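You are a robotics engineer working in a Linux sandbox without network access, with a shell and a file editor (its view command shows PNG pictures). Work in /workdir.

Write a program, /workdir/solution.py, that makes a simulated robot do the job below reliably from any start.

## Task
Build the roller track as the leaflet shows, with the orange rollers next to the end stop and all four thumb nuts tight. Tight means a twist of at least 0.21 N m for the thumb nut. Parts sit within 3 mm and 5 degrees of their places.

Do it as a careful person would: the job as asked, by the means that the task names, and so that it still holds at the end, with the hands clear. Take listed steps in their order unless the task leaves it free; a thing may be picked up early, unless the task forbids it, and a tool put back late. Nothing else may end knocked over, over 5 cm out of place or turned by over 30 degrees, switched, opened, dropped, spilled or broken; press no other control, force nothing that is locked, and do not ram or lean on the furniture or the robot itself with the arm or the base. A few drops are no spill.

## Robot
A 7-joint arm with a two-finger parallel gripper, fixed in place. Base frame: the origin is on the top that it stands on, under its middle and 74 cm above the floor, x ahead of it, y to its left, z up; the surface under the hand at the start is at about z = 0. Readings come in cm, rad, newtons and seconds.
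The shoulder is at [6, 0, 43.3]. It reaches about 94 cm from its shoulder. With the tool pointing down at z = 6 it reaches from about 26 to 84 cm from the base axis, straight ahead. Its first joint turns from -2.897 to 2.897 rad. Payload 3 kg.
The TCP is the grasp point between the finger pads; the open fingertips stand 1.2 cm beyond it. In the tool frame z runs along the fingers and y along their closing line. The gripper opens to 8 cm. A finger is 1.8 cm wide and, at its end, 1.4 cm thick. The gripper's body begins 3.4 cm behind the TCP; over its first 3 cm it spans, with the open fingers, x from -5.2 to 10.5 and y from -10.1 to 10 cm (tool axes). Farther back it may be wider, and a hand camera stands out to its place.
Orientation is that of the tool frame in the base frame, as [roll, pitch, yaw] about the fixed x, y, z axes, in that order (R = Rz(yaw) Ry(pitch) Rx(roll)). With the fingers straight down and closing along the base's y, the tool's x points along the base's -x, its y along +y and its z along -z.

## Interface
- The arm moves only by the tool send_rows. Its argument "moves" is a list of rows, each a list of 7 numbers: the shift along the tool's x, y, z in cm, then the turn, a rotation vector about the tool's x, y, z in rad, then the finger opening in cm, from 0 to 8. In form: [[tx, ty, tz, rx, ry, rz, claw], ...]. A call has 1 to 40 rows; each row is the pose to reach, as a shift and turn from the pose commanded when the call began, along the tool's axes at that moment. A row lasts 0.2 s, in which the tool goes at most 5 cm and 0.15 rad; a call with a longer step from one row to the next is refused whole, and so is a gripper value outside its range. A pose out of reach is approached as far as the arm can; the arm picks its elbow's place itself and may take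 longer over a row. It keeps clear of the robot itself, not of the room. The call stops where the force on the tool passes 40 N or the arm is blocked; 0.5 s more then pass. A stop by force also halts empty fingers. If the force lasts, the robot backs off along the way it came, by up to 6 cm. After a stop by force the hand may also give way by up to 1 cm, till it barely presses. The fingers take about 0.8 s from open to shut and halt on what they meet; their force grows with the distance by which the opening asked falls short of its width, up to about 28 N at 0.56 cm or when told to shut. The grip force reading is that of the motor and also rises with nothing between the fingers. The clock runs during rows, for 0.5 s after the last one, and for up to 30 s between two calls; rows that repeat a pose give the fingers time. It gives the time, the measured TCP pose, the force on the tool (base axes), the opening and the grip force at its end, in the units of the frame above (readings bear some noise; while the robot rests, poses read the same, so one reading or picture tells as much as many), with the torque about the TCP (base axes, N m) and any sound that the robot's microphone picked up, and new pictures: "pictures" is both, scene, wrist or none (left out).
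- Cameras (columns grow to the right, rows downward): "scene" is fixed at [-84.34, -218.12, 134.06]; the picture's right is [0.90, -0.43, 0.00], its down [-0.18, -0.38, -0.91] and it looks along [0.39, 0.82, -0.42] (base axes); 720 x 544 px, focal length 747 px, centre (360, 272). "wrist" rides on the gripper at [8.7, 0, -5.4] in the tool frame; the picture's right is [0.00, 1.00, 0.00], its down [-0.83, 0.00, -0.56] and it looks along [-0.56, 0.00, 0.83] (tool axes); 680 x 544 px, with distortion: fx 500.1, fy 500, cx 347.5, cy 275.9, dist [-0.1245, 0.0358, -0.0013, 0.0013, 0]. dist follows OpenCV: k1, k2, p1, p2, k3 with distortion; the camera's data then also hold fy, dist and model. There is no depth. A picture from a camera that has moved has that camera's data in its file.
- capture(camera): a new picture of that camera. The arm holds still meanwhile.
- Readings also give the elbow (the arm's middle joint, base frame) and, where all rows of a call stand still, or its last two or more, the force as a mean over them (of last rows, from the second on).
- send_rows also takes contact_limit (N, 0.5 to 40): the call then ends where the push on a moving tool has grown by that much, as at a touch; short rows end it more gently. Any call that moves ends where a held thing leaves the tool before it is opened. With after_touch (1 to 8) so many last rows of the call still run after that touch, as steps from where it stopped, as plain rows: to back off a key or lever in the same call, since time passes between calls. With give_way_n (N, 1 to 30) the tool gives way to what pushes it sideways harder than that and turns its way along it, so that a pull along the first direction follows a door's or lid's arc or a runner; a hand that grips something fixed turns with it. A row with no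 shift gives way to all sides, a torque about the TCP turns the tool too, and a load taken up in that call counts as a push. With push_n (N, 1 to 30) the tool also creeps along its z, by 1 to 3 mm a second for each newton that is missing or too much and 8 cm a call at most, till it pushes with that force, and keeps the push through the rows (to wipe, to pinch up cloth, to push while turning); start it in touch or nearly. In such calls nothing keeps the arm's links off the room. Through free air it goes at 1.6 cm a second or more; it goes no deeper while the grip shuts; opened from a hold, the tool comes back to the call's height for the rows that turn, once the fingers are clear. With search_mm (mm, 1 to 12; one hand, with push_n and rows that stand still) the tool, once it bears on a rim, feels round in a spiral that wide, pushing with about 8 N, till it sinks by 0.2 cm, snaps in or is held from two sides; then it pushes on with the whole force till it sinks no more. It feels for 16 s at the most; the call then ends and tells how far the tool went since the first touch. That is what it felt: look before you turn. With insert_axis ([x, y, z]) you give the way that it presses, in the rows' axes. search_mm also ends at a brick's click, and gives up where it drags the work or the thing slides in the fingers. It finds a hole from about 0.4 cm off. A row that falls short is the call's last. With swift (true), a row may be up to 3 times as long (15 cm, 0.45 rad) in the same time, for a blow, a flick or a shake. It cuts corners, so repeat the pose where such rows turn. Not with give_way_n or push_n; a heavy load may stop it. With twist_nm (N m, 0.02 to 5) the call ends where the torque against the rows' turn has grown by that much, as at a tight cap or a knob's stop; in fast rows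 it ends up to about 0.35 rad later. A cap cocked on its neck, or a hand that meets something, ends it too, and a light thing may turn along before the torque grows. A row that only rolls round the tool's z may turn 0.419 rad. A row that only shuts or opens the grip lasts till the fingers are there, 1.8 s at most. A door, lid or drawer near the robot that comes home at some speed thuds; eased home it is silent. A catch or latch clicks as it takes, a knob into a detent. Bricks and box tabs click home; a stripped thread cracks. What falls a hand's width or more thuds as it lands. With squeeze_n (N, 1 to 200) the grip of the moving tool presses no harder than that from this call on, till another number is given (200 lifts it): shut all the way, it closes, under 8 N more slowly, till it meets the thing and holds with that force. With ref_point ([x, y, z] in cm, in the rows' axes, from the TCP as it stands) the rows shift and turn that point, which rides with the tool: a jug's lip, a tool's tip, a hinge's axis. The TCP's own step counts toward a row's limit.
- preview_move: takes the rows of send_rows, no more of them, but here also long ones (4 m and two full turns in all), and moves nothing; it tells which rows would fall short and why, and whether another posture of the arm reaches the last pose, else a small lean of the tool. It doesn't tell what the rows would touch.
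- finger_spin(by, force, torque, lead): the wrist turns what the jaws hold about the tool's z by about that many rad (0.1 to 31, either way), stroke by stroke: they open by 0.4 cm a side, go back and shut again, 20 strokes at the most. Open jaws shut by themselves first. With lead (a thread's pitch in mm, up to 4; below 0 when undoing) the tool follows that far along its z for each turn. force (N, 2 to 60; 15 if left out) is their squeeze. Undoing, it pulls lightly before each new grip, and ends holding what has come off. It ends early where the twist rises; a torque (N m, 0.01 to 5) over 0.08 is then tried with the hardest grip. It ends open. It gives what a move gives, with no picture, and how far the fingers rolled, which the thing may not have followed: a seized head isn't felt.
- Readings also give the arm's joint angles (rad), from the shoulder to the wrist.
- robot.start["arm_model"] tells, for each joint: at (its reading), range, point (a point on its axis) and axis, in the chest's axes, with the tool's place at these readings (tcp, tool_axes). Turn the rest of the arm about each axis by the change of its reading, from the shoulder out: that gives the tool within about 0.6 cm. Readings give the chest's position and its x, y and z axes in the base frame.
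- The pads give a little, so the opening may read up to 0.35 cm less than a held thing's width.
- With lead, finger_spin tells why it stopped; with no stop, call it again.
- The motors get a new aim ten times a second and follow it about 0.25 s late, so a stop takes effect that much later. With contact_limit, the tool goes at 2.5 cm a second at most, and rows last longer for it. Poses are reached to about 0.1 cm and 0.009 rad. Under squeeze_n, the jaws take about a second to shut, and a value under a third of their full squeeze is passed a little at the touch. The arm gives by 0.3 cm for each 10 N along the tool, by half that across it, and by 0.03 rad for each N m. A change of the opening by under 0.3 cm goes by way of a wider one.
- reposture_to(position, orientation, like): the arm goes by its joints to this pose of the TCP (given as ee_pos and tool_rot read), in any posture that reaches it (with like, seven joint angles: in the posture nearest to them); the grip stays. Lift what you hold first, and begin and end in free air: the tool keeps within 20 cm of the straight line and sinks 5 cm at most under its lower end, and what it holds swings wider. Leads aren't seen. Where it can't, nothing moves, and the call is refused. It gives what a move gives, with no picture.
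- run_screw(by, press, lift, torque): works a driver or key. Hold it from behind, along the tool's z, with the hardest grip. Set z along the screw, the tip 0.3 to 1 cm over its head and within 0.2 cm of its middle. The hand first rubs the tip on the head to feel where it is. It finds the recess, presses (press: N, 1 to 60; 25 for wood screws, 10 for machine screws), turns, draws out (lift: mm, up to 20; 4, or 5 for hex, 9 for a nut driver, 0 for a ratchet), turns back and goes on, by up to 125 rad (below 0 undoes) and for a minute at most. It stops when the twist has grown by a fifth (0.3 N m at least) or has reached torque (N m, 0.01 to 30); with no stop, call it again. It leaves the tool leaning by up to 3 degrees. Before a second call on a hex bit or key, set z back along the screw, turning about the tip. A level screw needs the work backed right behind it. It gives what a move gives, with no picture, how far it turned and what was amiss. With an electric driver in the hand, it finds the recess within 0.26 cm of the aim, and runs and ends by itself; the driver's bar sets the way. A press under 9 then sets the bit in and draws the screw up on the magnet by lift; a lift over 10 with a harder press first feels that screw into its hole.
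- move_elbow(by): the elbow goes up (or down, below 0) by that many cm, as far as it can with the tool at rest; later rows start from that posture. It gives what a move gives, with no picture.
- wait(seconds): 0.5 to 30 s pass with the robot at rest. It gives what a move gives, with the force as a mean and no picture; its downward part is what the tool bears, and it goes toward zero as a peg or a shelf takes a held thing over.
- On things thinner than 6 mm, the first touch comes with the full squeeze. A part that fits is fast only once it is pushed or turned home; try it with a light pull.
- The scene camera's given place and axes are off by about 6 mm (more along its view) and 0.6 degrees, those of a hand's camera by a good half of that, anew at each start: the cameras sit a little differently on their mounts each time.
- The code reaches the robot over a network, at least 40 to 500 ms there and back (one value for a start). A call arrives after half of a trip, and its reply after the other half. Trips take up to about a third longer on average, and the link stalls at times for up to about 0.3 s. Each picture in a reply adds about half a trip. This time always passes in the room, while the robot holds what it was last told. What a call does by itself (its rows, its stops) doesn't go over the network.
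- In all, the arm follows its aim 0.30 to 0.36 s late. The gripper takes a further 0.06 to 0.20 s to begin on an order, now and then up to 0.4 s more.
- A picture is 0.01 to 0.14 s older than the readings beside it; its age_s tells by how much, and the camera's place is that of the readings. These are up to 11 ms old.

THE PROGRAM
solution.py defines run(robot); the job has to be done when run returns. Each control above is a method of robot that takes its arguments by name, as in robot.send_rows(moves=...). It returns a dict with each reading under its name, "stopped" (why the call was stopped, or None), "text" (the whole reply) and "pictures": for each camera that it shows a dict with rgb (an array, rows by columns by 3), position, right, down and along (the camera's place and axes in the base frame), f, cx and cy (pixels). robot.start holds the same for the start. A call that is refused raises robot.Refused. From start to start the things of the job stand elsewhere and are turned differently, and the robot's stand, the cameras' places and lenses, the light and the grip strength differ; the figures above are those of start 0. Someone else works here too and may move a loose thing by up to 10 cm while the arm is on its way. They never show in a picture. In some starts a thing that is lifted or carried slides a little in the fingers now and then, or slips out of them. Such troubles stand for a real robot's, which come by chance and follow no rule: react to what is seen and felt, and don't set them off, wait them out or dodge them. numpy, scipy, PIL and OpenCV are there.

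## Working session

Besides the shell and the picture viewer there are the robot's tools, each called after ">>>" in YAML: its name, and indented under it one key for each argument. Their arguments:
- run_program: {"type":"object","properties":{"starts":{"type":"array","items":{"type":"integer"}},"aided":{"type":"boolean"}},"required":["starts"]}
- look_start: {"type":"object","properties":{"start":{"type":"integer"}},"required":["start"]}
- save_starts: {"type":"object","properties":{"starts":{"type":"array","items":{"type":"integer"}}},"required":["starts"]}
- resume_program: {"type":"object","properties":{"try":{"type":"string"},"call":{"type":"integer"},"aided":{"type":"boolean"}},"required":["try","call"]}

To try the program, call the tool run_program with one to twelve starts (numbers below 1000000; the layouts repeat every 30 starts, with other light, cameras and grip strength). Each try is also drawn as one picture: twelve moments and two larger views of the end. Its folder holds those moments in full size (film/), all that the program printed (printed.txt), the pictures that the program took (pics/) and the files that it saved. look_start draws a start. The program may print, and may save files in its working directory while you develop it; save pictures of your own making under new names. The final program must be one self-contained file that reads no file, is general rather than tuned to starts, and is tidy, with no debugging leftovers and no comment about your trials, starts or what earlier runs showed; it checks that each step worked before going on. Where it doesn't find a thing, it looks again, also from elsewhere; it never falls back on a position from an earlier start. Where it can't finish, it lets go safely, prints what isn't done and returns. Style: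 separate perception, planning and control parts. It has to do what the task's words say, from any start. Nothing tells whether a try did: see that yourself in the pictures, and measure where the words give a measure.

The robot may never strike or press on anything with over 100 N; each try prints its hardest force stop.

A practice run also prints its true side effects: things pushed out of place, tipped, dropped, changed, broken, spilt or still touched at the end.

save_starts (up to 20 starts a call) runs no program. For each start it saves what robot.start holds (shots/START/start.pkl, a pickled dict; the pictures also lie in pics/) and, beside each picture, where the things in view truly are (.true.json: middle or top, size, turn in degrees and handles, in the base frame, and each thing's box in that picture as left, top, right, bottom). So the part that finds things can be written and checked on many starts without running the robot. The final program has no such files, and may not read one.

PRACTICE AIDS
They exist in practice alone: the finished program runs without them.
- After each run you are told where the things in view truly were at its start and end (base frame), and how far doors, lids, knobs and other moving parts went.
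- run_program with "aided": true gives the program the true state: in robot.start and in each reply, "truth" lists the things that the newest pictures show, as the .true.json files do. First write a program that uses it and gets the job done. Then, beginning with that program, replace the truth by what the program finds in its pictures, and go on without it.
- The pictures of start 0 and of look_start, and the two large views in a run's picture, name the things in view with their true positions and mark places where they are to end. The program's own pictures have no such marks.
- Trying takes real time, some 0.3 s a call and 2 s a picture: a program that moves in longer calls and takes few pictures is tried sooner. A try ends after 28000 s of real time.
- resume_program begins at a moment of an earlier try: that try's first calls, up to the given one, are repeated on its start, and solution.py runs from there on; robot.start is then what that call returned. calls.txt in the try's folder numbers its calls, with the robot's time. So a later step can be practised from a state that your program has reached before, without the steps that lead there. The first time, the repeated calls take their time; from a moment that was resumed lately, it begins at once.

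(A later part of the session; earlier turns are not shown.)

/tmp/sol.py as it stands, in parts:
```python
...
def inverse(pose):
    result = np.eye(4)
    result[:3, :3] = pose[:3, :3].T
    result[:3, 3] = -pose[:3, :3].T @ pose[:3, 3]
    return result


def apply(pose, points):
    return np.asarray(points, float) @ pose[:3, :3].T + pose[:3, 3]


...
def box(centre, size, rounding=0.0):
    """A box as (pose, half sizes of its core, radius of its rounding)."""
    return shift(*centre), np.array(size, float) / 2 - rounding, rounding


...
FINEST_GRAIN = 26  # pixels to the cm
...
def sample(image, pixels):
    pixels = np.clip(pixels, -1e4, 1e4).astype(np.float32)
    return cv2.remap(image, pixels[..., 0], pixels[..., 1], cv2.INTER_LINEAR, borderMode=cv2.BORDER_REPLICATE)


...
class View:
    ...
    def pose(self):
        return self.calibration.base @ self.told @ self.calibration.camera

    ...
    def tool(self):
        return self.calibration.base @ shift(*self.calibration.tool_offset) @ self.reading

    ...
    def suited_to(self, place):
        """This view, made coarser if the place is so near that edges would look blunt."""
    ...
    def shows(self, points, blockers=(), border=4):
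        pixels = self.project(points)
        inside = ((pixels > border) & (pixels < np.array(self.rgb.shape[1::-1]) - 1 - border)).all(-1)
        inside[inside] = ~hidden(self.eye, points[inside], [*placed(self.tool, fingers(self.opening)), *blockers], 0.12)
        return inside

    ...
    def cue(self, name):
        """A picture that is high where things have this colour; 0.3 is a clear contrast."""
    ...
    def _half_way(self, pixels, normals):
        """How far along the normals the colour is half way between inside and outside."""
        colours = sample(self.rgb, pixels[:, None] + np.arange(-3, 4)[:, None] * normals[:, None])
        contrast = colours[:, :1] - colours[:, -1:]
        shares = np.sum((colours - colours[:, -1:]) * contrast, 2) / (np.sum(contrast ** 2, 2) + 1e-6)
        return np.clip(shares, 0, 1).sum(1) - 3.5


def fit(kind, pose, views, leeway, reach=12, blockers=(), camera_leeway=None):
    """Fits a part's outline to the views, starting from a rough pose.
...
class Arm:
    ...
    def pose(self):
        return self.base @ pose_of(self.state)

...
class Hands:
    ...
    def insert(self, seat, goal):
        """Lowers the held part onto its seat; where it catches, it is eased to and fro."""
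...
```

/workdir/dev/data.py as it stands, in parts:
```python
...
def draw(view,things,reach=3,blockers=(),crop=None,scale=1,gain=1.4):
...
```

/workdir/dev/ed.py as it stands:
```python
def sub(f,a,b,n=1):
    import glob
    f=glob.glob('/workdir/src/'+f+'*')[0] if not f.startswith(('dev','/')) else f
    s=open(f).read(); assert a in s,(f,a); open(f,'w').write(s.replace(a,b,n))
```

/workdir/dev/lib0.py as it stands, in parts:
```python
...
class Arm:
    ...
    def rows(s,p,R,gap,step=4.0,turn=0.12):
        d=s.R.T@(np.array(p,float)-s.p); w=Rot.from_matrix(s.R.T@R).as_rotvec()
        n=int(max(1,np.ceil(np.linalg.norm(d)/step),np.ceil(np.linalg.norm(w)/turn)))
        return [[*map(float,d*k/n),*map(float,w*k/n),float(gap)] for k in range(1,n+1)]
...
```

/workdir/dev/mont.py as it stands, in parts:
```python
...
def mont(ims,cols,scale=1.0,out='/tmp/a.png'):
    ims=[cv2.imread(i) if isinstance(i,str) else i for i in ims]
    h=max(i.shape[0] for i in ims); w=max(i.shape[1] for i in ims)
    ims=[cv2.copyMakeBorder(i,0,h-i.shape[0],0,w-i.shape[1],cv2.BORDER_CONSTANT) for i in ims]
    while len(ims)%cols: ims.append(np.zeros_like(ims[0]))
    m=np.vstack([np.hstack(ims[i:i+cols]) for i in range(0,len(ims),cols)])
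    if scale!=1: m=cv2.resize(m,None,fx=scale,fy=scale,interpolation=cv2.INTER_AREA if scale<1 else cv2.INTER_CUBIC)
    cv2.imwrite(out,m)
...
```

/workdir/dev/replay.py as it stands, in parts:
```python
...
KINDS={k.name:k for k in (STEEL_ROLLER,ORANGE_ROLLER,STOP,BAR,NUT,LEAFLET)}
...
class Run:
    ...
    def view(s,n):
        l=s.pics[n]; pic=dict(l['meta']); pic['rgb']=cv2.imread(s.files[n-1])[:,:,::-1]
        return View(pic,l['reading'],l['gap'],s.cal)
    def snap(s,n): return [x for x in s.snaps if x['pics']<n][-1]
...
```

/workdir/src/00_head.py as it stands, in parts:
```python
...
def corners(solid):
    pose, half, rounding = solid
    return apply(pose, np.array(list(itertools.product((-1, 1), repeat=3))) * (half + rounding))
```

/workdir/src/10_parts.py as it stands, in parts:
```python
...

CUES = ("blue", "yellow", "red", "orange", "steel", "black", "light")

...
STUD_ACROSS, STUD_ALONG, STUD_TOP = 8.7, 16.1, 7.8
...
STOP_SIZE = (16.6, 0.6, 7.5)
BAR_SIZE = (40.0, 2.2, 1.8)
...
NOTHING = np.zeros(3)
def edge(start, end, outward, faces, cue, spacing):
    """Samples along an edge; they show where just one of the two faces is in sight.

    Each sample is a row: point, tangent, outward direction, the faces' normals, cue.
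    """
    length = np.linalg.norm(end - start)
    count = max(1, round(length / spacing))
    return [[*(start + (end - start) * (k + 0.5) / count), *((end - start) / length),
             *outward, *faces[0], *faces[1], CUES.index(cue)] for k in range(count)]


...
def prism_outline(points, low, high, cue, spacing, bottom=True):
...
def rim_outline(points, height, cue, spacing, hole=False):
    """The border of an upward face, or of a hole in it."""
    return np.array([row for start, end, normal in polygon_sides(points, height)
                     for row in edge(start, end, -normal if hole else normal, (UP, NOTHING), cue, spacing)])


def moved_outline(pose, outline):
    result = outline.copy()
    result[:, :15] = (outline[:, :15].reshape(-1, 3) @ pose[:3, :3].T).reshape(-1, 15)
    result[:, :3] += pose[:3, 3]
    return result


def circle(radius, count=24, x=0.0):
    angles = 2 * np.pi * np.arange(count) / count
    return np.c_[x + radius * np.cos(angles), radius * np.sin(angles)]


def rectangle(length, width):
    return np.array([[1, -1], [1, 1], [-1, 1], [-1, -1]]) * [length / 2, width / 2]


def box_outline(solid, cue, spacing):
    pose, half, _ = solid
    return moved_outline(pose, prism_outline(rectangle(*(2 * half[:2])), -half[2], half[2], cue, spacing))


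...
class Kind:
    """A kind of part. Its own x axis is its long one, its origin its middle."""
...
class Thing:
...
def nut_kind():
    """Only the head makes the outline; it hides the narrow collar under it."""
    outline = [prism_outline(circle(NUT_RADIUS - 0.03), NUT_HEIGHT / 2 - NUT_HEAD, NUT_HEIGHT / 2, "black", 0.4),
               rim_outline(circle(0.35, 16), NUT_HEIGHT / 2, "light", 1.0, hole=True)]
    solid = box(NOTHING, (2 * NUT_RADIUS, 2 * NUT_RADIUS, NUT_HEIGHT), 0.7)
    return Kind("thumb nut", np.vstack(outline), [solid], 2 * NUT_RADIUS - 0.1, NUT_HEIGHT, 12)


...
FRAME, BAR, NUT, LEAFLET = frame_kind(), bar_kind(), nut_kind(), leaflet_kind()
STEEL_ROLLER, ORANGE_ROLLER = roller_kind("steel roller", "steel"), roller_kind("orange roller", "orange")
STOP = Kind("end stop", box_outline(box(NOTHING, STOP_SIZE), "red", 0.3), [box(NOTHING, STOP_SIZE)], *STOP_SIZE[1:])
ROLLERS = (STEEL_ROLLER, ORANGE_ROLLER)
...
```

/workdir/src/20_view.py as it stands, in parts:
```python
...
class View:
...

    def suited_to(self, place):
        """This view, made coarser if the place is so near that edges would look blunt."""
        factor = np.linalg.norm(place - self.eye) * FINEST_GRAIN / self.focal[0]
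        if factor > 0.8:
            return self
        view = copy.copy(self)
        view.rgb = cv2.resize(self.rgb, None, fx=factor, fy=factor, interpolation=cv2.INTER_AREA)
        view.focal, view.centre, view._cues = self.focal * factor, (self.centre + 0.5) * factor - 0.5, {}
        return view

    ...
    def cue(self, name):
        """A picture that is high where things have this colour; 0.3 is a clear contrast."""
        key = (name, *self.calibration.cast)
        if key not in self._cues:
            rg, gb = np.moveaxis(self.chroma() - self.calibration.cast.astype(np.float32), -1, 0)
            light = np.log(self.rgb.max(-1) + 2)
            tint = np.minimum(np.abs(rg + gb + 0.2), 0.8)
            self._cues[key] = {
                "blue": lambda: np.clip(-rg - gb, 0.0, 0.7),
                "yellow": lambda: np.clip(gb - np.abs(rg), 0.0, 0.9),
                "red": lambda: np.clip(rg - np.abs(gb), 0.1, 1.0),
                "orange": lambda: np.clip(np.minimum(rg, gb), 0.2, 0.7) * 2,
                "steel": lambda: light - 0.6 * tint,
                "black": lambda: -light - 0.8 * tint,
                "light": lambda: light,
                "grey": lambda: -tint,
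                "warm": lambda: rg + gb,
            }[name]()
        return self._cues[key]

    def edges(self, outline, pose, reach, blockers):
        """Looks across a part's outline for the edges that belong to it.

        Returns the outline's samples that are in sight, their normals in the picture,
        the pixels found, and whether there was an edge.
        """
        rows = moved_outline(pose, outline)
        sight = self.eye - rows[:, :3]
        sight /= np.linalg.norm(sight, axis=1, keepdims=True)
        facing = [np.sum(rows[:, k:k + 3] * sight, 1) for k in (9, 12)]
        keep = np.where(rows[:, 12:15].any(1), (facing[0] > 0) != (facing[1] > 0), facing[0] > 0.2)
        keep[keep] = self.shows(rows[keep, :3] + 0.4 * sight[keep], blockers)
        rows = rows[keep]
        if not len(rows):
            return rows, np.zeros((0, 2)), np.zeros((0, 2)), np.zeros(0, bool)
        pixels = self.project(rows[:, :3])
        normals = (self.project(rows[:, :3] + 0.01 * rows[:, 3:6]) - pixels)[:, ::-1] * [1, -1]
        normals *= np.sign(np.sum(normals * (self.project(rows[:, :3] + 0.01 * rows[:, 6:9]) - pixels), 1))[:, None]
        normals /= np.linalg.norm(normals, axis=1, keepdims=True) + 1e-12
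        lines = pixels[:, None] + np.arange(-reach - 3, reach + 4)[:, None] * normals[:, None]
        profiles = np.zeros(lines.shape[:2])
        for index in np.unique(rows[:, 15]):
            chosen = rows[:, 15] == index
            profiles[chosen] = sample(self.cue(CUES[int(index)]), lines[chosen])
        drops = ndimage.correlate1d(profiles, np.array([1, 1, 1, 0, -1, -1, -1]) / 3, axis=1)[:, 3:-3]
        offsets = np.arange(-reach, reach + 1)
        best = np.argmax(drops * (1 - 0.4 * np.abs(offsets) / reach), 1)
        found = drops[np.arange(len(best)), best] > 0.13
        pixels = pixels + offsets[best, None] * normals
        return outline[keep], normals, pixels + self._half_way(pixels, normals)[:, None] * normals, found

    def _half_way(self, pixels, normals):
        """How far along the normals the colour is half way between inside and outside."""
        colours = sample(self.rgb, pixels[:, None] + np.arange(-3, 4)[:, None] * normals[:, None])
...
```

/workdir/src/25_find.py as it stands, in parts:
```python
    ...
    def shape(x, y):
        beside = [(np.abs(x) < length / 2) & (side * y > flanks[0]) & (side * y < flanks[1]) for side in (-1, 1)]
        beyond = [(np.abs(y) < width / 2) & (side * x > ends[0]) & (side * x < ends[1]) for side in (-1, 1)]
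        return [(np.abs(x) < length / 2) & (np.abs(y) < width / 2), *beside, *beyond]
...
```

```bash
cd /workdir; cat > dev/tr.sh <<'EOF'
#!/bin/sh
# tr.sh RUN FROM_PATTERN [N]
f=$(ls -d /workdir/runs/*$1 | tail -1)/trace.txt
sed -n "/$2/,\$p" $f | sed 's/-0\.0\b/0/g; s/\b0\.0\b/0/g; s/, /,/g; s/  */ /g' | cut -c1-${4:-170} | head -${3:-60}
EOF
chmod +x dev/tr.sh; dev/tr.sh 018_start4 'ADVANCE end stop' 30; echo; dev/tr.sh 018_start13 'ADVANCE end stop' 45; echo;  dev/tr.sh 018_start13 'ADVANCE steel roller in notch 5' 14
```

```text
[ 479 c299] ADVANCE end stop in its slot
[ 479 c299] take end sto [-14.5,-34.09,4.36] y-1.57 s0.93 grip [1.5,0,-2.0,0,0,0] 2.6 -> end stop in its slot
[ 484 c302] again True p58 d [-0.11,0,-0.12,0,0.01] s1.00 err [0,0.02,0.03]
[ 493 c308] creep False left [0.06,-0.01,-0.04] F [-0.3,-0.5,-0.6] T [-0.01,0.01,-0.06]
[ 495 c309] grip True 0.56 21.9 [-14.51,-35.47,6.28]
[ 499 c313] held p59 d [-0.181,-0.013,-0.027,0,-0.002,-0.001] s0.99 err [-0.01,0.24,0.04]
[ 504 c316] held p60 d [0.03,0.007,0.019,0,-0.003,0] s0.99 err [0.21,0.01,0.09]
[ 512 c322] creep True left [0.03,0,-3.1] F [-0.1,-0.5,-0.4] T [0.02,0.02,0.03]
[ 517 c323] rub False [-1.65,-21.71,10.52] F [0,0.6,3.6]
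[ 526 c324] rub False [-1.67,-21.75,10.39] F [0.7,-0.9,3.0]
[ 527 c326] held p61 d [0.011,-0.007,0.074,0,-0.018,0] s0.99 err [0.3,0,0.21]
[ 535 c332] creep True left [0.04,-0.05,-3.02] F [-0.5,-0.1,-1.0] T [-0.02,-0.01,0.02]
[ 540 c333] rub False [-1.67,-21.74,10.28] F [-0.2,0.4,3.0]
[ 548 c334] rub False [-1.65,-21.71,10.17] F [0.7,-0.5,2.7]
[ 549 c336] held p62 d [0.045,0.009,0.086,0,-0.024,0.001] s0.98 err [0.28,0.01,0.28]
[ 557 c342] creep True left [-0.04,-0.03,-2.96] F [1.1,0.1,-1.4] T [-0.01,0.04,0.01]
[ 562 c343] rub False [-1.65,-21.71,10.07] F [0.8,1.4,3.9]
[ 571 c344] rub False [-1.64,-21.68,10.0] F [0.5,-1.3,2.3]
[ 572 c346] held p63 d [0.063,0.016,0.103,0,-0.034,0] s0.98 err [0.28,0.01,0.51]
[ 580 c352] creep True left [-0.02,0.04,-3.02] F [0.2,0,-0.4] T [-0.01,0.05,0]
[ 585 c353] rub False [-1.66,-21.76,10.03] F [0.7,0.2,3.2]
[ 593 c354] rub False [-1.68,-21.8,9.93] F [0.5,-1.6,2.7]
[ 594 c355] !! insert Trouble the end stop does not go onto its seat

[ 492 c313] ADVANCE end stop in its slot
[ 492 c313] take end sto [-14.45,-34.03,4.4] y-1.57 s0.96 grip [1.5,0,-2.0,0,0,0] 2.6 -> end stop in its slot
[ 498 c316] again True p59 d [-0.07,-0.04,-0.17,0,0] s0.96 err [-0.02,0.07,0.06]
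[ 507 c322] creep False left [0.02,0.03,0.03] F [0.3,-0.3,-0.2] T [0,-0.02,-0.05]
[ 508 c323] grip True 0.6 34.2 [-14.5,-35.48,6.2]
[ 512 c327] held p60 d [-0.049,-0.034,-0.052,0,-0.001,-0.002] s1.00 err [-0.06,0.17,0.06]
[ 516 c329] held p61 d [0.005,-0.004,-0.026,0,-0.006,0] s0.99 err [0.16,0.07,0.01]
[ 527 c335] creep True left [-0.05,0.02,-0.14] F [3.3,0.7,2.4] T [-0.02,0.16,-0.03]
[ 527 c335] let go at [0.04,-21.72,5.59]
[ 530 c338] again False p62 d [0,0,0,0,0] s0.00 err [0.07,0.03,0.18]
[ 540 c341] creep False left [-0.14,0.12,-0.03] F [-1.0,0.5,1.9] T [-0.07,0,-0.02]
[ 541 c342] move off by [-0.16,-0.05,0.37,0,0,0]
[ 544 c344] leaflet leaflet [13.98,2.56,0] y-0.00 s1.00
[ 544 c344] ADVANCE guide bar on the far rail
[ 544 c344] take guide b [-22.38,4.22,0.86] y1.52 s0.99 grip [11.5,0,-0.7,0,0,0] 4.2 -> guide bar on the far rail
[ 558 c349] again True p64 d [-0.04,-0.03,-0.02,0,0] s1.00 err [0.02,0.01,0.18]
[ 565 c355] creep False left [0.07,0.07,0.14] F [0.1,-0.2,0.1] T [-0.01,0.05,0]
[ 567 c356] grip True 2.18 34.6 [-21.78,15.65,1.43]
[ 570 c360] held p65 d [-0.042,-0.004,-0.001,0,-0.003,-0.002] s1.00 err [0.07,-0.06,0.16]
[ 577 c365] held p66 d [-0.004,0.002,-0.027,0,0.002,0] s1.00 err [-0.03,-0.02,0.21]
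[ 586 c371] creep True left [-0.01,-0.03,-1.98] F [0.2,1.3,-1.4] T [0.17,-0.03,0.02]
[ 591 c372] rub False [8.73,11.47,7.99] F [-1.4,0.6,1.8]
[ 599 c373] rub False [8.74,11.48,7.9] F [-1.2,-1.6,0.1]
[ 600 c375] held p67 d [0.021,-0.002,0.002,0,0.012,0] s1.00 err [-0.02,-0.04,-0.33]
[ 610 c381] creep True left [0.01,-0.03,-1.05] F [0.6,-0.3,-0.3] T [0.11,-0.02,0.05]
[ 615 c382] rub False [8.63,11.54,7.36] F [0,-1.3,3.1]
[ 623 c383] rub False [8.62,11.54,7.34] F [-1.1,-2.5,3.3]
[ 624 c385] held p68 d [0.041,0.005,-0.018,0,0.012,0.001] s1.00 err [0.03,0.01,-1.02]
[ 634 c391] creep True left [-0.04,-0.02,-1.03] F [-0.8,0.2,-1.1] T [0.16,0.01,0]
[ 639 c392] rub False [8.67,11.46,7.44] F [0.7,1.4,2.9]
[ 648 c393] rub False [8.62,11.47,7.39] F [-2.5,1.3,3.5]
[ 649 c395] held p69 d [-0.051,-0.004,0.007,0,0.006,-0.001] s1.00 err [0,0,-1.08]
[ 659 c401] creep True left [0.02,-0.01,-0.97] F [1.7,1.1,-1.3] T [0.05,-0.03,-0.06]
[ 664 c402] rub False [8.63,11.51,7.41] F [2.0,0.1,2.5]
[ 672 c403] rub False [8.62,11.5,7.31] F [2.2,1.1,3.9]
[ 674 c404] !! insert Trouble the guide bar does not go onto its seat

[ 281 c171] ADVANCE steel roller in notch 5
[ 281 c171] take steel r [0.51,31.94,2.36] y-0.00 s0.73 grip [0,-0.1,-0.35,0,0,-3.14] 3.1 -> steel roller in notch 5
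[ 285 c174] again True p38 d [0.07,-0.02,0,0,0] s0.82 err [-0.06,0.05,0.19]
[ 293 c180] creep False left [-0.01,0.02,-0.07] F [0.3,0.2,0] T [-0.01,0,0.01]
[ 294 c181] grip True 2.7 34.8 [0.58,32.0,2.77]
[ 298 c185] held p39 d [0.097,0.011,-0.32,0,0.014,0] s0.88 err [0.1,0.04,-0.13]
[ 303 c188] held p40 d [-0.281,0.017,-0.022,0,0.066,0] s0.73 err [-0.17,0.09,-0.12]
[ 312 c194] creep True left [0.03,0.03,-1.13] F [-0.1,-0.7,-1.6] T [0.01,0.01,0.04]
[ 317 c195] rub False [0.26,-0.02,5.62] F [-0.1,-1.3,3.4]
[ 325 c196] rub False [0.1,0.07,5.35] F [-3.9,1.5,1.2]
[ 326 c198] held p41 d [-0.997,0.016,-0.05,0,-0.003,0] s0.83 err [-1.23,0.04,-0.25]
[ 336 c204] creep False left [0,0.01,-0.29] F [-1.0,1.2,3.2] T [-0.01,-0.25,0.05]
[ 336 c204] let go at [0.01,-0.01,4.23]
[ 339 c207] again True p42 d [0.02,-0.02,-0.01,0,0.03] s0.41 err [-0.91,-0.09,0.68]
```

```bash
cd /workdir; dev/tr.sh 018_start12 'ADVANCE end stop' 30; echo; dev/tr.sh 018_start20 'ADVANCE end stop' 45; echo;  dev/tr.sh 018_start1 'ADVANCE end stop' 16; echo;  dev/tr.sh 018_start9 'ADVANCE guide' 30
```

```text
[ 430 c274] ADVANCE end stop in its slot
[ 430 c274] take end sto [-14.48,-34.11,4.36] y-1.57 s0.88 grip [1.5,0,-2.0,0,0,0] 2.6 -> end stop in its slot
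[ 435 c277] again True p54 d [-0.18,-0.02,-0.17,0,0.01] s1.00 err [-0.05,0.07,-0.05]
[ 444 c283] creep False left [0.01,-0.03,-0.02] F [-0.3,1.2,0.7] T [-0.02,-0.01,0.02]
[ 445 c284] grip True 0.59 26.1 [-14.51,-35.4,6.21]
[ 449 c288] held p55 d [-0.057,-0.001,-0.02,0,-0.002,0] s1.00 err [0.05,0.16,-0.01]
[ 456 c292] held p56 d [0.017,-0.009,0.046,0,-0.004,-0.001] s1.00 err [0.1,0.01,-0.01]
[ 462 c298] creep True left [0.03,-0.12,-3.16] F [-0.2,0,1.1] T [0.1,0.11,0]
[ 467 c299] rub False [-1.57,-21.68,10.54] F [0.3,-2.0,3.9]
[ 476 c300] rub False [-1.47,-21.65,8.84] F [1.1,-2.1,-0.9]
[ 477 c302] held p57 d [0.023,0.005,0.054,0,-0.003,0] s0.99 err [0.17,-0.01,0.09]
[ 488 c308] creep False left [-0.04,-0.06,-0.23] F [0.9,1.5,3.0] T [-0.08,-0.11,-0.03]
[ 488 c308] let go at [0.04,-21.64,5.68]
[ 491 c311] again False p58 d [0,0,0,0,0] s0.00 err [0.11,-0.09,0.11]
[ 500 c315] creep True left [0.08,-0.1,-0.11] F [0.2,0.4,0.3] T [-0.01,0.01,0.01]
[ 504 c318] leaflet leaflet [13.84,-6.64,0] y-0.00 s1.00
[ 504 c318] ADVANCE guide bar on the far rail
[ 504 c318] take guide b [-17.45,-0.1,0.82] y-1.54 s0.96 grip [-11.5,0,-1.25,0,0,-3.14] 4.2 -> guide bar on the far rail
[ 518 c321] again True p60 d [-0.01,0.01,0.05,0,0] s1.00 err [0.01,-0.04,0.13]
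[ 526 c327] creep False left [0.09,0.15,0.07] F [-0.6,-0.3,0.4] T [-0.02,-0.02,0.02]
[ 527 c328] grip True 2.16 26.3 [-17.82,11.25,2.08]
[ 530 c332] held p61 d [0.08,-0.003,-0.021,0,-0.002,0] s1.00 err [0.05,-0.04,0.14]
[ 533 c334] !! swing Trouble the robot refused a move: it found no way there; nothing moved

[ 563 c312] ADVANCE end stop in its slot
[ 563 c312] take end sto [-14.49,-34.07,4.36] y-1.57 s0.93 grip [1.5,0,-2.0,0,0,0] 2.6 -> end stop in its slot
[ 569 c315] again True p63 d [-0.13,0.01,-0.15,0,0] s1.00 err [0.04,0.1,-0.02]
[ 579 c321] creep False left [-0.08,-0.13,-0.05] F [-1.1,0.1,-0.1] T [-0.03,-0.01,0.01]
[ 581 c322] grip True 0.55 42.2 [-14.42,-35.3,6.25]
[ 585 c326] held p64 d [-0.058,0.005,-0.01,0,-0.001,0] s0.99 err [0.03,0.18,0.06]
[ 593 c330] held p65 d [0.013,-0.024,0.013,0,-0.005,-0.002] s1.00 err [0.15,0.03,0.09]
[ 602 c336] creep True left [0.06,0.05,-3.23] F [-0.8,-0.4,1.2] T [0,0.15,-0.03]
[ 608 c337] rub False [-1.4,-21.77,9.02] F [0.7,1.0,-0.4]
[ 616 c338] rub False [-1.39,-21.73,7.68] F [2.2,-0.6,3.6]
[ 616 c338] let go at [0.02,-21.71,5.65]
[ 620 c341] again False p66 d [0,0,0,0,0] s0.00 err [0.11,0.04,0.12]
[ 629 c344] creep False left [0,-0.14,-0.16] F [-0.3,-0.1,0.8] T [-0.05,0.05,-0.01]
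[ 634 c347] leaflet leaflet [13.81,-5.73,0] y-0.01 s1.00
[ 634 c347] ADVANCE guide bar on the far rail
[ 634 c347] drag guide b [-19.72,1.07,0.78] y-1.51 s0.99 [-19.47,-2.92,2.88] [0,-6.0,0]
[ 650 c350] move off by [0.48,0.1,-0.08,0,0,0]
[ 651 c351] move off by [0.49,0.1,-0.08,0,0,0]
[ 651 c352] again True p68 d [0.14,-0.06,-0.03,0,0] s1.00 err [-0.06,-0.14,0.02]
[ 653 c353] !! move Trouble the arm fell short of a pose

[ 488 c276] ADVANCE end stop in its slot
[ 488 c276] take end sto [-14.49,-34.04,4.39] y-1.57 s0.93 grip [-1.5,0,-2.0,0,0,-3.14] 2.6 -> end stop in its slot
[ 495 c279] again True p54 d [0.14,-0.04,-0.31,0,0] s0.99 err [-0.03,-0.14,-0.19]
[ 505 c285] creep False left [0.13,-0.05,-0.02] F [0.5,-0.2,-0.3] T [0,-0.01,0]
[ 507 c286] grip True 0.55 37.8 [-14.6,-32.58,6.09]
[ 511 c290] held p55 d [-0.356,-0.014,-0.908,0,0.003,0.001] s0.62 err [-0.06,-0.4,1.72]
[ 518 c294] held p56 d [1.308,0.077,-0.043,0,0,-0.006] s0.61 err [1.69,1.13,1.7]
[ 528 c300] !! creep Slipped the end stop slipped out of the fingers
[ 529 c301] search end stop (array([ -0.09343553,-21.67511935, 7.37386678]),)
[ 540 c308] add end sto [-2.12,-23.71,2.97] y0.24 s0.80
[ 540 c308] ADVANCE end stop in its slot
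[ 540 c308] !! _advance Trouble the hand cannot get at a end stop

[ 572 c343] ADVANCE guide bar on the far rail
[ 572 c343] drag guide b [-21.37,2.63,0.78] y1.42 s0.99 [-19.38,16.49,3.18] [0,-9.0,0]
[ 581 c346] again True p67 d [-0.02,-0.09,0.03,0,0] s1.00 err [0.03,0.03,0.05]
[ 586 c349] creep True left [-0.54,-0.03,-0.48] F [0,-0.4,-0.6] T [-0.03,-0.01,-0.01]
[ 590 c350] rub False [-19.22,7.73,3.17] F [1.2,4.7,15.5]
[ 592 c351] !! drag Lost the guide bar is not where it was
[ 592 c351] search guide bar (array([-21.27592517, -6.39994531, 0.81452152]),)
[ 601 c358] add guide b [-21.42,-6.38,0.84] y1.42 s1.00
[ 601 c358] ADVANCE guide bar on the far rail
[ 601 c358] take guide b [-21.42,-6.38,0.84] y1.42 s1.00 grip [-11.5,0,-0.7,0,0,-3.14] 4.2 -> guide bar on the far rail
[ 614 c362] again True p71 d [0,0.03,0.03,0,0] s1.00 err [-0.04,0.05,0.11]
[ 622 c368] creep False left [-0.08,0.03,-0.05] F [-0.6,-0.5,-0.2] T [-0.02,0.03,0.02]
[ 624 c369] grip True 2.19 29.3 [-23.13,-17.77,1.62]
[ 628 c372] !! move Slipped the guide bar slipped out of the fingers
[ 628 c373] STOP send_rows stopped in row 2: the held thing left the tool; the commanded pose is now the measured one
[ 629 c373] !! move Trouble the arm was stopped on its way: stopped in row 2: the held thing left the tool; the commanded pose is now the measured one
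```

```bash
cd /workdir; python - <<'EOF'
import sys; sys.path.insert(0,'/workdir/dev')
from replay import *
R={k:Run('018_start%d'%k) for k in (4,13,12,20,1,9)}
def sh(k,n):
    r=R[k]; v=r.view(n); sn=r.snap(n); kind=KINDS[sn['kind']]
    nx=[x for x in r.snaps if x['pics']>=n][0]
    key={'end stop':'stop','guide bar':'bar'}.get(kind.name,'roller')
    t=min((t for t in r.pics[n]['truth'] if key in t['name']),key=lambda t:np.linalg.norm(apply(r.base,t['centre'])-v.tool[:3,3]))
    print(k,n,'true in tool',apply(inverse(v.tool),apply(r.base,t['centre'])+[0,0,.12]).round(2),t.get('tilt'),t['size'],'believed',nx['held'][:3,3].round(2),'gap',v.opening)
    return draw(v,[Thing(kind,v.tool@nx['held'])])
mont([sh(4,60),sh(4,63),sh(1,55),sh(13,66),sh(13,68),sh(13,39),sh(13,40),sh(13,41)],4,0.65)
EOF
for k in 20 9; do grep -B7 -A9 -m1 Slipped runs/018_start$k/trace.txt | sed 's/-0\.0\b/0/g; s/\b0\.0\b/0/g; s/, /,/g; s/  */ /g' | cut -c1-150 | tail -13; echo; done
```

```text
4 60 true in tool [-1.43 -0.    2.02] 0 [0.6, 16.6, 7.5] believed [-1.63  0.01  2.05] gap 0.56
4 63 true in tool [-1.23 -0.02  2.16] 5 [0.6, 16.6, 7.5] believed [-1.52 -0.01  1.79] gap 0.56
1 55 true in tool [-0.82  0.05  4.53] 3 [0.6, 16.6, 7.5] believed [-1.23 -0.01  2.93] gap 0.51
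13 66 true in tool [-11.51   0.03   0.68] 1 [40.0, 2.2, 1.8] believed [-11.53   0.     0.6 ] gap 2.18
13 68 true in tool [-11.45  -0.03  -0.53] 4 [40.0, 2.2, 1.8] believed [-11.47   0.     0.61] gap 2.18
13 39 true in tool [ 0.01 -0.03  0.48] 30 [2.8, 16.6, 2.8] believed [-0.09  0.01  0.73] gap 2.7
13 40 true in tool [ 0.02 -0.06  0.51] 30 [2.8, 16.6, 2.8] believed [0.19 0.03 0.75] gap 2.7
13 41 true in tool [-0.07  0.01  0.46] 29 [2.8, 16.6, 2.8] believed [1.19 0.05 0.72] gap 2.7
[ 204 c98] grip True 2.73 42.2 [0.46,-28.75,2.38]
[ 209 c102] held p27 d [0,0,0,0,0,0] s0.27 err [0,0.28,7.48]
[ 209 c103] STOP send_rows stopped in row 1: the held thing left the tool; the commanded pose is now the measured one
[ 210 c103] !! move Slipped the steel roller slipped out of the fingers
[ 212 c104] search steel roller (array([ 0.47086135,-28.51761379, 9.69622812]),)
[ 222 c111] add steel r [0.49,-28.76,2.27] y-0.00 s0.77
[ 222 c111] ADVANCE steel roller in notch 2
[ 222 c111] take steel r [0.49,-28.76,2.27] y-0.00 s0.77 grip [0,-0.1,-0.1,0,0,-3.14] 3.1 -> steel roller in notch 2
[ 233 c114] again True p31 d [-0.01,-0.03,0.06,0,0] s0.89 err [-0.01,0.04,0.11]
[ 243 c120] creep False left [0.01,0.17,-0.09] F [-0.2,-0.6,-0.2] T [0.04,0.02,-0.02]
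[ 244 c121] grip True 2.7 42.2 [0.5,-28.77,2.53]
[ 249 c125] held p32 d [0.082,-0.013,-0.013,0,-0.004,0.002] s0.93 err [0.04,-0.01,0.07]
[ 255 c128] held p33 d [-0.022,0.032,-0.034,0,-0.003,-0.001] s0.90 err [0.06,0.02,0.12]

[ 382 c224] creep False left [0,0.04,-0.01] F [0.4,0.4,0.3] T [0,0.01,-0.02]
[ 384 c225] grip True 2.73 28.7 [0.52,-37.68,2.71]
[ 385 c227] STOP send_rows stopped in row 3: the held thing left the tool; the commanded pose is now the measured one
[ 386 c227] !! move Slipped the steel roller slipped out of the fingers
[ 388 c228] search steel roller (array([ 0.46388224,-37.66763811, 5.43153599]),)
[ 396 c235] add steel r [0.61,-37.55,2.35] y0.00 s0.81
[ 396 c235] ADVANCE steel roller in notch 7
[ 396 c235] take steel r [0.61,-37.55,2.35] y0.00 s0.81 grip [0,0.1,-0.35,0,0,-3.14] 3.1 -> steel roller in notch 7
[ 406 c238] again True p50 d [-0.03,-0.01,0.01,0,0] s0.84 err [0.01,-0.02,0.1]
[ 415 c244] creep False left [0.05,0.01,-0.04] F [1.8,0,-0.3] T [0.02,0.01,0.03]
[ 416 c245] grip True 2.72 29.2 [0.54,-37.66,2.76]
[ 420 c249] held p51 d [0.073,0.02,-0.056,0,-0.002,-0.001] s0.89 err [0.14,0.04,0.02]
[ 426 c252] held p52 d [-0.029,0.006,-0.016,0,0.001,0] s0.94 err [0.08,0.01,0.06]
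```

View /tmp/a.png

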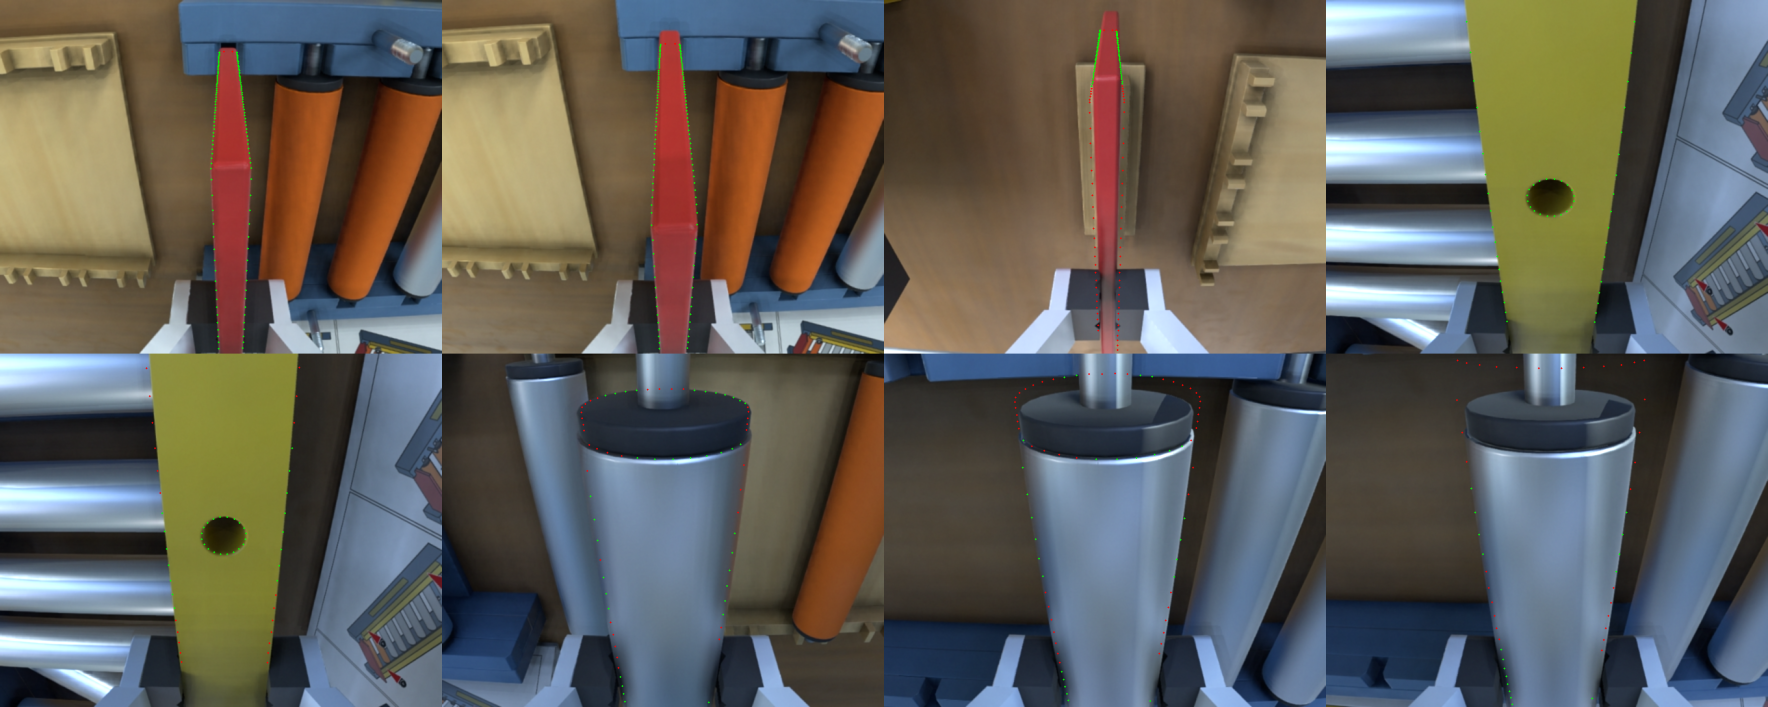

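```bash
cd /workdir; python - <<'EOF'
import sys; sys.path.insert(0,'/workdir/dev')
from ed import sub
sub('10','''    Each sample is a row: point, tangent, outward direction, the faces' normals, cue.''','''    Each sample is a row: point, tangent, outward direction, the faces' normals, cue, rounding.''')
sub('10','CUES.index(cue)] for k','CUES.index(cue), 0.0] for k')
sub('10','''    pose, half, _ = solid
    return moved_outline(pose, prism_outline(rectangle(*(2 * half[:2])), -half[2], half[2], cue, spacing))
''','''    pose, half, rounding = solid
    outline = prism_outline(rectangle(*(2 * half[:2])), -half[2], half[2], cue, spacing)
    outline[:, 16] = rounding
    return moved_outline(pose, outline)
''')
sub('10','CUES = ("blue", "yellow", "red", "orange", "steel", "black", "light")','CUES = ("blue", "yellow", "red", "orange", "steel", "black", "light", "any")')
sub('20','''                "warm": lambda: rg + gb,
''','''                "warm": lambda: rg + gb,
                "any": lambda: 0.7 * np.log(self.rgb + 6),
''')
sub('20','''        Returns the outline's samples that are in sight, their normals in the picture,
        the pixels found, and whether there was an edge.''','''        Returns the samples that are in sight, their normals in the picture,
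        the pixels found, and whether there was an edge.''')
sub('20','''        keep[keep] = self.shows(rows[keep, :3] + 0.4''','''        bulges = np.cross(rows[:, 3:6], sight)
        bulges *= np.sign(np.sum(bulges * rows[:, 6:9], 1, keepdims=True)) / (np.linalg.norm(bulges, axis=1, keepdims=True) + 1e-9)
        rows[:, :3] += rows[:, 16:] * bulges
        keep[keep] = self.shows(rows[keep, :3] + 0.4''')
sub('20','''        profiles = np.zeros(lines.shape[:2])
        for index in np.unique(rows[:, 15]):
            chosen = rows[:, 15] == index
            profiles[chosen] = sample(self.cue(CUES[int(index)]), lines[chosen])
        drops = ndimage.correlate1d(profiles, np.array([1, 1, 1, 0, -1, -1, -1]) / 3, axis=1)[:, 3:-3]
        offsets = np.arange(-reach, reach + 1)
''','''        offsets = np.arange(-reach, reach + 1)
        drops = np.zeros((len(rows), len(offsets)))
        for index in np.unique(rows[:, 15]):
            chosen = rows[:, 15] == index
            profiles = sample(self.cue(CUES[int(index)]), lines[chosen])
            drop = ndimage.correlate1d(profiles, np.array([1, 1, 1, 0, -1, -1, -1]) / 3, axis=1)[:, 3:-3]
            drops[chosen] = drop if drop.ndim == 2 else np.linalg.norm(drop, axis=2)
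''')
sub('20','return outline[keep], normals, pixels + self._half_way(pixels, normals)[:, None] * normals, found','return moved_outline(inverse(pose), rows), normals, pixels + self._half_way(pixels, normals)[:, None] * normals, found')
sub('20','''    def suited_to(self, place):''','''    def suited_to(self, place, grain=FINEST_GRAIN):''')
sub('20','* FINEST_GRAIN / self','* grain / self')
EOF
cat > dev/heldset.py <<'EOF'
import sys; sys.path.insert(0,'/workdir/dev')
from replay import *
KEY={'end stop':'stop','guide bar':'bar','steel roller':'steel','orange roller':'brake','thumb nut':'nut'}
def cases(pats,tag='held'):
    out=[]
    for d in sorted(sum((glob.glob('/workdir/runs/'+p) for p in pats),[])):
        r=Run(d)
        for sn in r.snaps:
            if sn['tag']!=tag: continue
            n=sn['pics']+1
            if n not in r.pics or not r.pics[n]['truth']: continue
            v=r.view(n); kind=KINDS[sn['kind'] if tag=='held' else sn['thing'][0]]
            ts=[t for t in r.pics[n]['truth'] if KEY[kind.name] in t['name']]
            if not ts: continue
            prior=v.tool@sn['before'] if tag=='held' else sn['thing'][1]
            t=min(ts,key=lambda t:np.linalg.norm(apply(r.base,t['centre'])-prior[:3,3]))
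            p=apply(r.base,t['centre'])+[0,0,.12]
            out.append(dict(name=os.path.basename(d)[:3]+'_'+d.split('start')[1]+'p%d'%n,v=v,kind=kind,prior=prior,p=p,tilt=t.get('tilt'),r=r,sn=sn))
    return out
def recue(kind,m):
    o=kind.outline.copy()
    for a,b in m.items(): o[o[:,15]==CUES.index(a),15]=CUES.index(b)
    return Kind(kind.name,o,kind.solids,kind.width,kind.height,kind.symmetry)
EOF
python - <<'EOF'
import sys; sys.path.insert(0,'/workdir/dev')
from heldset import *
C=cases(['017*','018*']); H=cases(['018*'],'again')
def ev(C,K,grain,leeway,reach=10):
    E=[];S=[]
    for c in C:
        P=c['prior'].copy(); P[:3,3]=c['p']; v=c['v']
        f=fit(K,P,[v.suited_to(apply(v.tool,[4,0,0]) if leeway[2]>.2 else c['p'],grain)],leeway,reach)
        d=f.place-c['p']; E.append([d@v.tool[:3,0],d[2],np.degrees(abs(np.arcsin(f.pose[2,0])))-(c['tilt'] if K.name in('end stop','guide bar') else 0)]); S.append(f.support)
    E=np.array(E); return 'mean %s sd %s max %s sup %.2f min %.2f'%(E.mean(0),E.std(0),np.abs(E).max(0),np.mean(S),min(S))
for r in (0,.06,.1,.15,.2):
    K=Kind('end stop',box_outline(box(NOTHING,STOP_SIZE,r),'red',.2),[])
    print('stop',r,ev([c for c in C if c['kind'] is STOP and '_1p56' not in c['name']],K,70,(.5,.03,.5,0,.05,.003)),'| hover',ev([c for c in H if c['kind'] is STOP and c['p'][2]<5],K,40,(.5,.3,.19,0,.01,.03)))
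for r in (0,.06,.1,.15,.2):
  for hr in (.42,):
    K=Kind('guide bar',np.vstack([box_outline(box(NOTHING,BAR_SIZE,r),'yellow',.25)]+[rim_outline(circle(hr,20,s*STUD_ALONG),.9,'light',1.,hole=True) for s in(-1,1)]),[])
    print('bar',r,ev([c for c in C if c['kind'] is BAR],K,70,(.5,.03,.5,0,.05,.003)))
for kind in ROLLERS:
  for m in ({},{'steel':'any'},{'steel':'any','black':'any'}):
    for g in (26,45,70):
        print(kind.name,m,g,ev([c for c in C if c['kind'] is kind and c['name']!='018_20p27'],recue(kind,m),g,(.5,.03,.5,0,.05,.003),8))
EOF
```

```text
stop 0 mean [-0.17 -0.07  0.17] sd [0.03 0.13 0.6 ] max [0.22 0.29 1.29] sup 0.97 min 0.79 | hover mean [-0.02 -0.19  0.44] sd [0.09 0.07 0.22] max [0.17 0.3  0.85] sup 0.92 min 0.72
stop 0.06 mean [-0.11 -0.01  0.16] sd [0.03 0.12 0.54] max [0.17 0.21 1.16] sup 0.98 min 0.81 | hover mean [ 0.03 -0.18  0.42] sd [0.09 0.07 0.25] max [0.2  0.25 0.85] sup 0.92 min 0.73
stop 0.1 mean [-0.08  0.03  0.12] sd [0.03 0.12 0.5 ] max [0.13 0.21 1.17] sup 0.98 min 0.82 | hover mean [ 0.07 -0.19  0.45] sd [0.09 0.08 0.25] max [0.22 0.3  0.87] sup 0.91 min 0.71
stop 0.15 mean [-0.04  0.11 -0.06] sd [0.07 0.1  0.58] max [0.27 0.26 1.47] sup 0.97 min 0.74 | hover mean [ 0.14 -0.11  0.46] sd [0.12 0.14 0.24] max [0.32 0.25 0.82] sup 0.92 min 0.73
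stop 0.2 mean [ 0.02  0.18 -0.03] sd [0.09 0.13 0.56] max [0.23 0.49 1.54] sup 0.92 min 0.65 | hover mean [ 0.19 -0.04  0.43] sd [0.14 0.18 0.26] max [0.42 0.27 0.86] sup 0.92 min 0.73
bar 0 mean [-0.03  0.01 -1.34] sd [0.02 0.03 1.51] max [0.05 0.05 3.46] sup 0.65 min 0.00
bar 0.06 mean [-0.    0.05 -0.81] sd [0.01 0.04 1.24] max [0.02 0.1  3.46] sup 0.77 min 0.00
bar 0.1 mean [-0.01  0.09 -0.19] sd [0.06 0.03 0.38] max [0.13 0.13 0.93] sup 0.85 min 0.60
bar 0.15 mean [ 0.02  0.13 -0.2 ] sd [0.06 0.03 0.38] max [0.11 0.17 0.91] sup 0.80 min 0.60
bar 0.2 mean [ 0.07  0.17 -0.21] sd [0.01 0.03 0.38] max [0.1  0.22 0.93] sup 0.81 min 0.80
steel roller {} 26 mean [-0.07 -0.07  0.46] sd [0.05 0.08 0.59] max [0.29 0.27 3.2 ] sup 0.86 min 0.52
steel roller {} 45 mean [-0.06 -0.01  0.48] sd [0.03 0.08 0.91] max [0.14 0.22 8.19] sup 0.83 min 0.59
steel roller {} 70 mean [-0.05  0.02  0.46] sd [0.03 0.07 0.72] max [0.13 0.19 6.35] sup 0.77 min 0.52
steel roller {'steel': 'any'} 26 mean [-0.07 -0.05  0.5 ] sd [0.05 0.08 0.61] max [0.29 0.27 3.19] sup 0.89 min 0.52
steel roller {'steel': 'any'} 45 mean [-0.06  0.01  0.51] sd [0.03 0.08 0.91] max [0.14 0.21 8.1 ] sup 0.87 min 0.62
steel roller {'steel': 'any'} 70 mean [-0.05  0.04  0.5 ] sd [0.03 0.07 0.73] max [0.13 0.24 6.31] sup 0.83 min 0.50
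steel roller {'steel': 'any', 'black': 'any'} 26 mean [-0.06 -0.05  0.42] sd [0.04 0.07 0.68] max [0.15 0.23 6.24] sup 0.92 min 0.80
steel roller {'steel': 'any', 'black': 'any'} 45 mean [-0.05  0.01  0.46] sd [0.04 0.07 0.73] max [0.14 0.25 6.48] sup 0.89 min 0.77
steel roller {'steel': 'any', 'black': 'any'} 70 mean [-0.05  0.04  0.49] sd [0.04 0.07 0.64] max [0.13 0.22 5.49] sup 0.84 min 0.70
orange roller {} 26 mean [-0.05  0.03  0.42] sd [0.05 0.05 0.4 ] max [0.11 0.12 1.85] sup 0.93 min 0.75
orange roller {} 45 mean [-0.04  0.05  0.38] sd [0.04 0.05 0.37] max [0.11 0.13 1.5 ] sup 0.91 min 0.70
orange roller {} 70 mean [-0.04  0.05  0.37] sd [0.04 0.04 0.35] max [0.11 0.13 1.45] sup 0.88 min 0.64
orange roller {'steel': 'any'} 26 mean [-0.05  0.03  0.42] sd [0.05 0.05 0.4 ] max [0.11 0.12 1.85] sup 0.93 min 0.75
orange roller {'steel': 'any'} 45 mean [-0.04  0.05  0.38] sd [0.04 0.05 0.37] max [0.11 0.13 1.5 ] sup 0.91 min 0.70
orange roller {'steel': 'any'} 70 mean [-0.04  0.05  0.37] sd [0.04 0.04 0.35] max [0.11 0.13 1.45] sup 0.88 min 0.64
orange roller {'steel': 'any', 'black': 'any'} 26 mean [-0.05  0.04  0.36] sd [0.04 0.05 0.27] max [0.11 0.12 0.9 ] sup 0.94 min 0.91
orange roller {'steel': 'any', 'black': 'any'} 45 mean [-0.05  0.05  0.32] sd [0.04 0.04 0.27] max [0.11 0.13 0.86] sup 0.92 min 0.86
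orange roller {'steel': 'any', 'black': 'any'} 70 mean [-0.04  0.05  0.29] sd [0.04 0.04 0.24] max [0.11 0.13 0.82] sup 0.89 min 0.82
```

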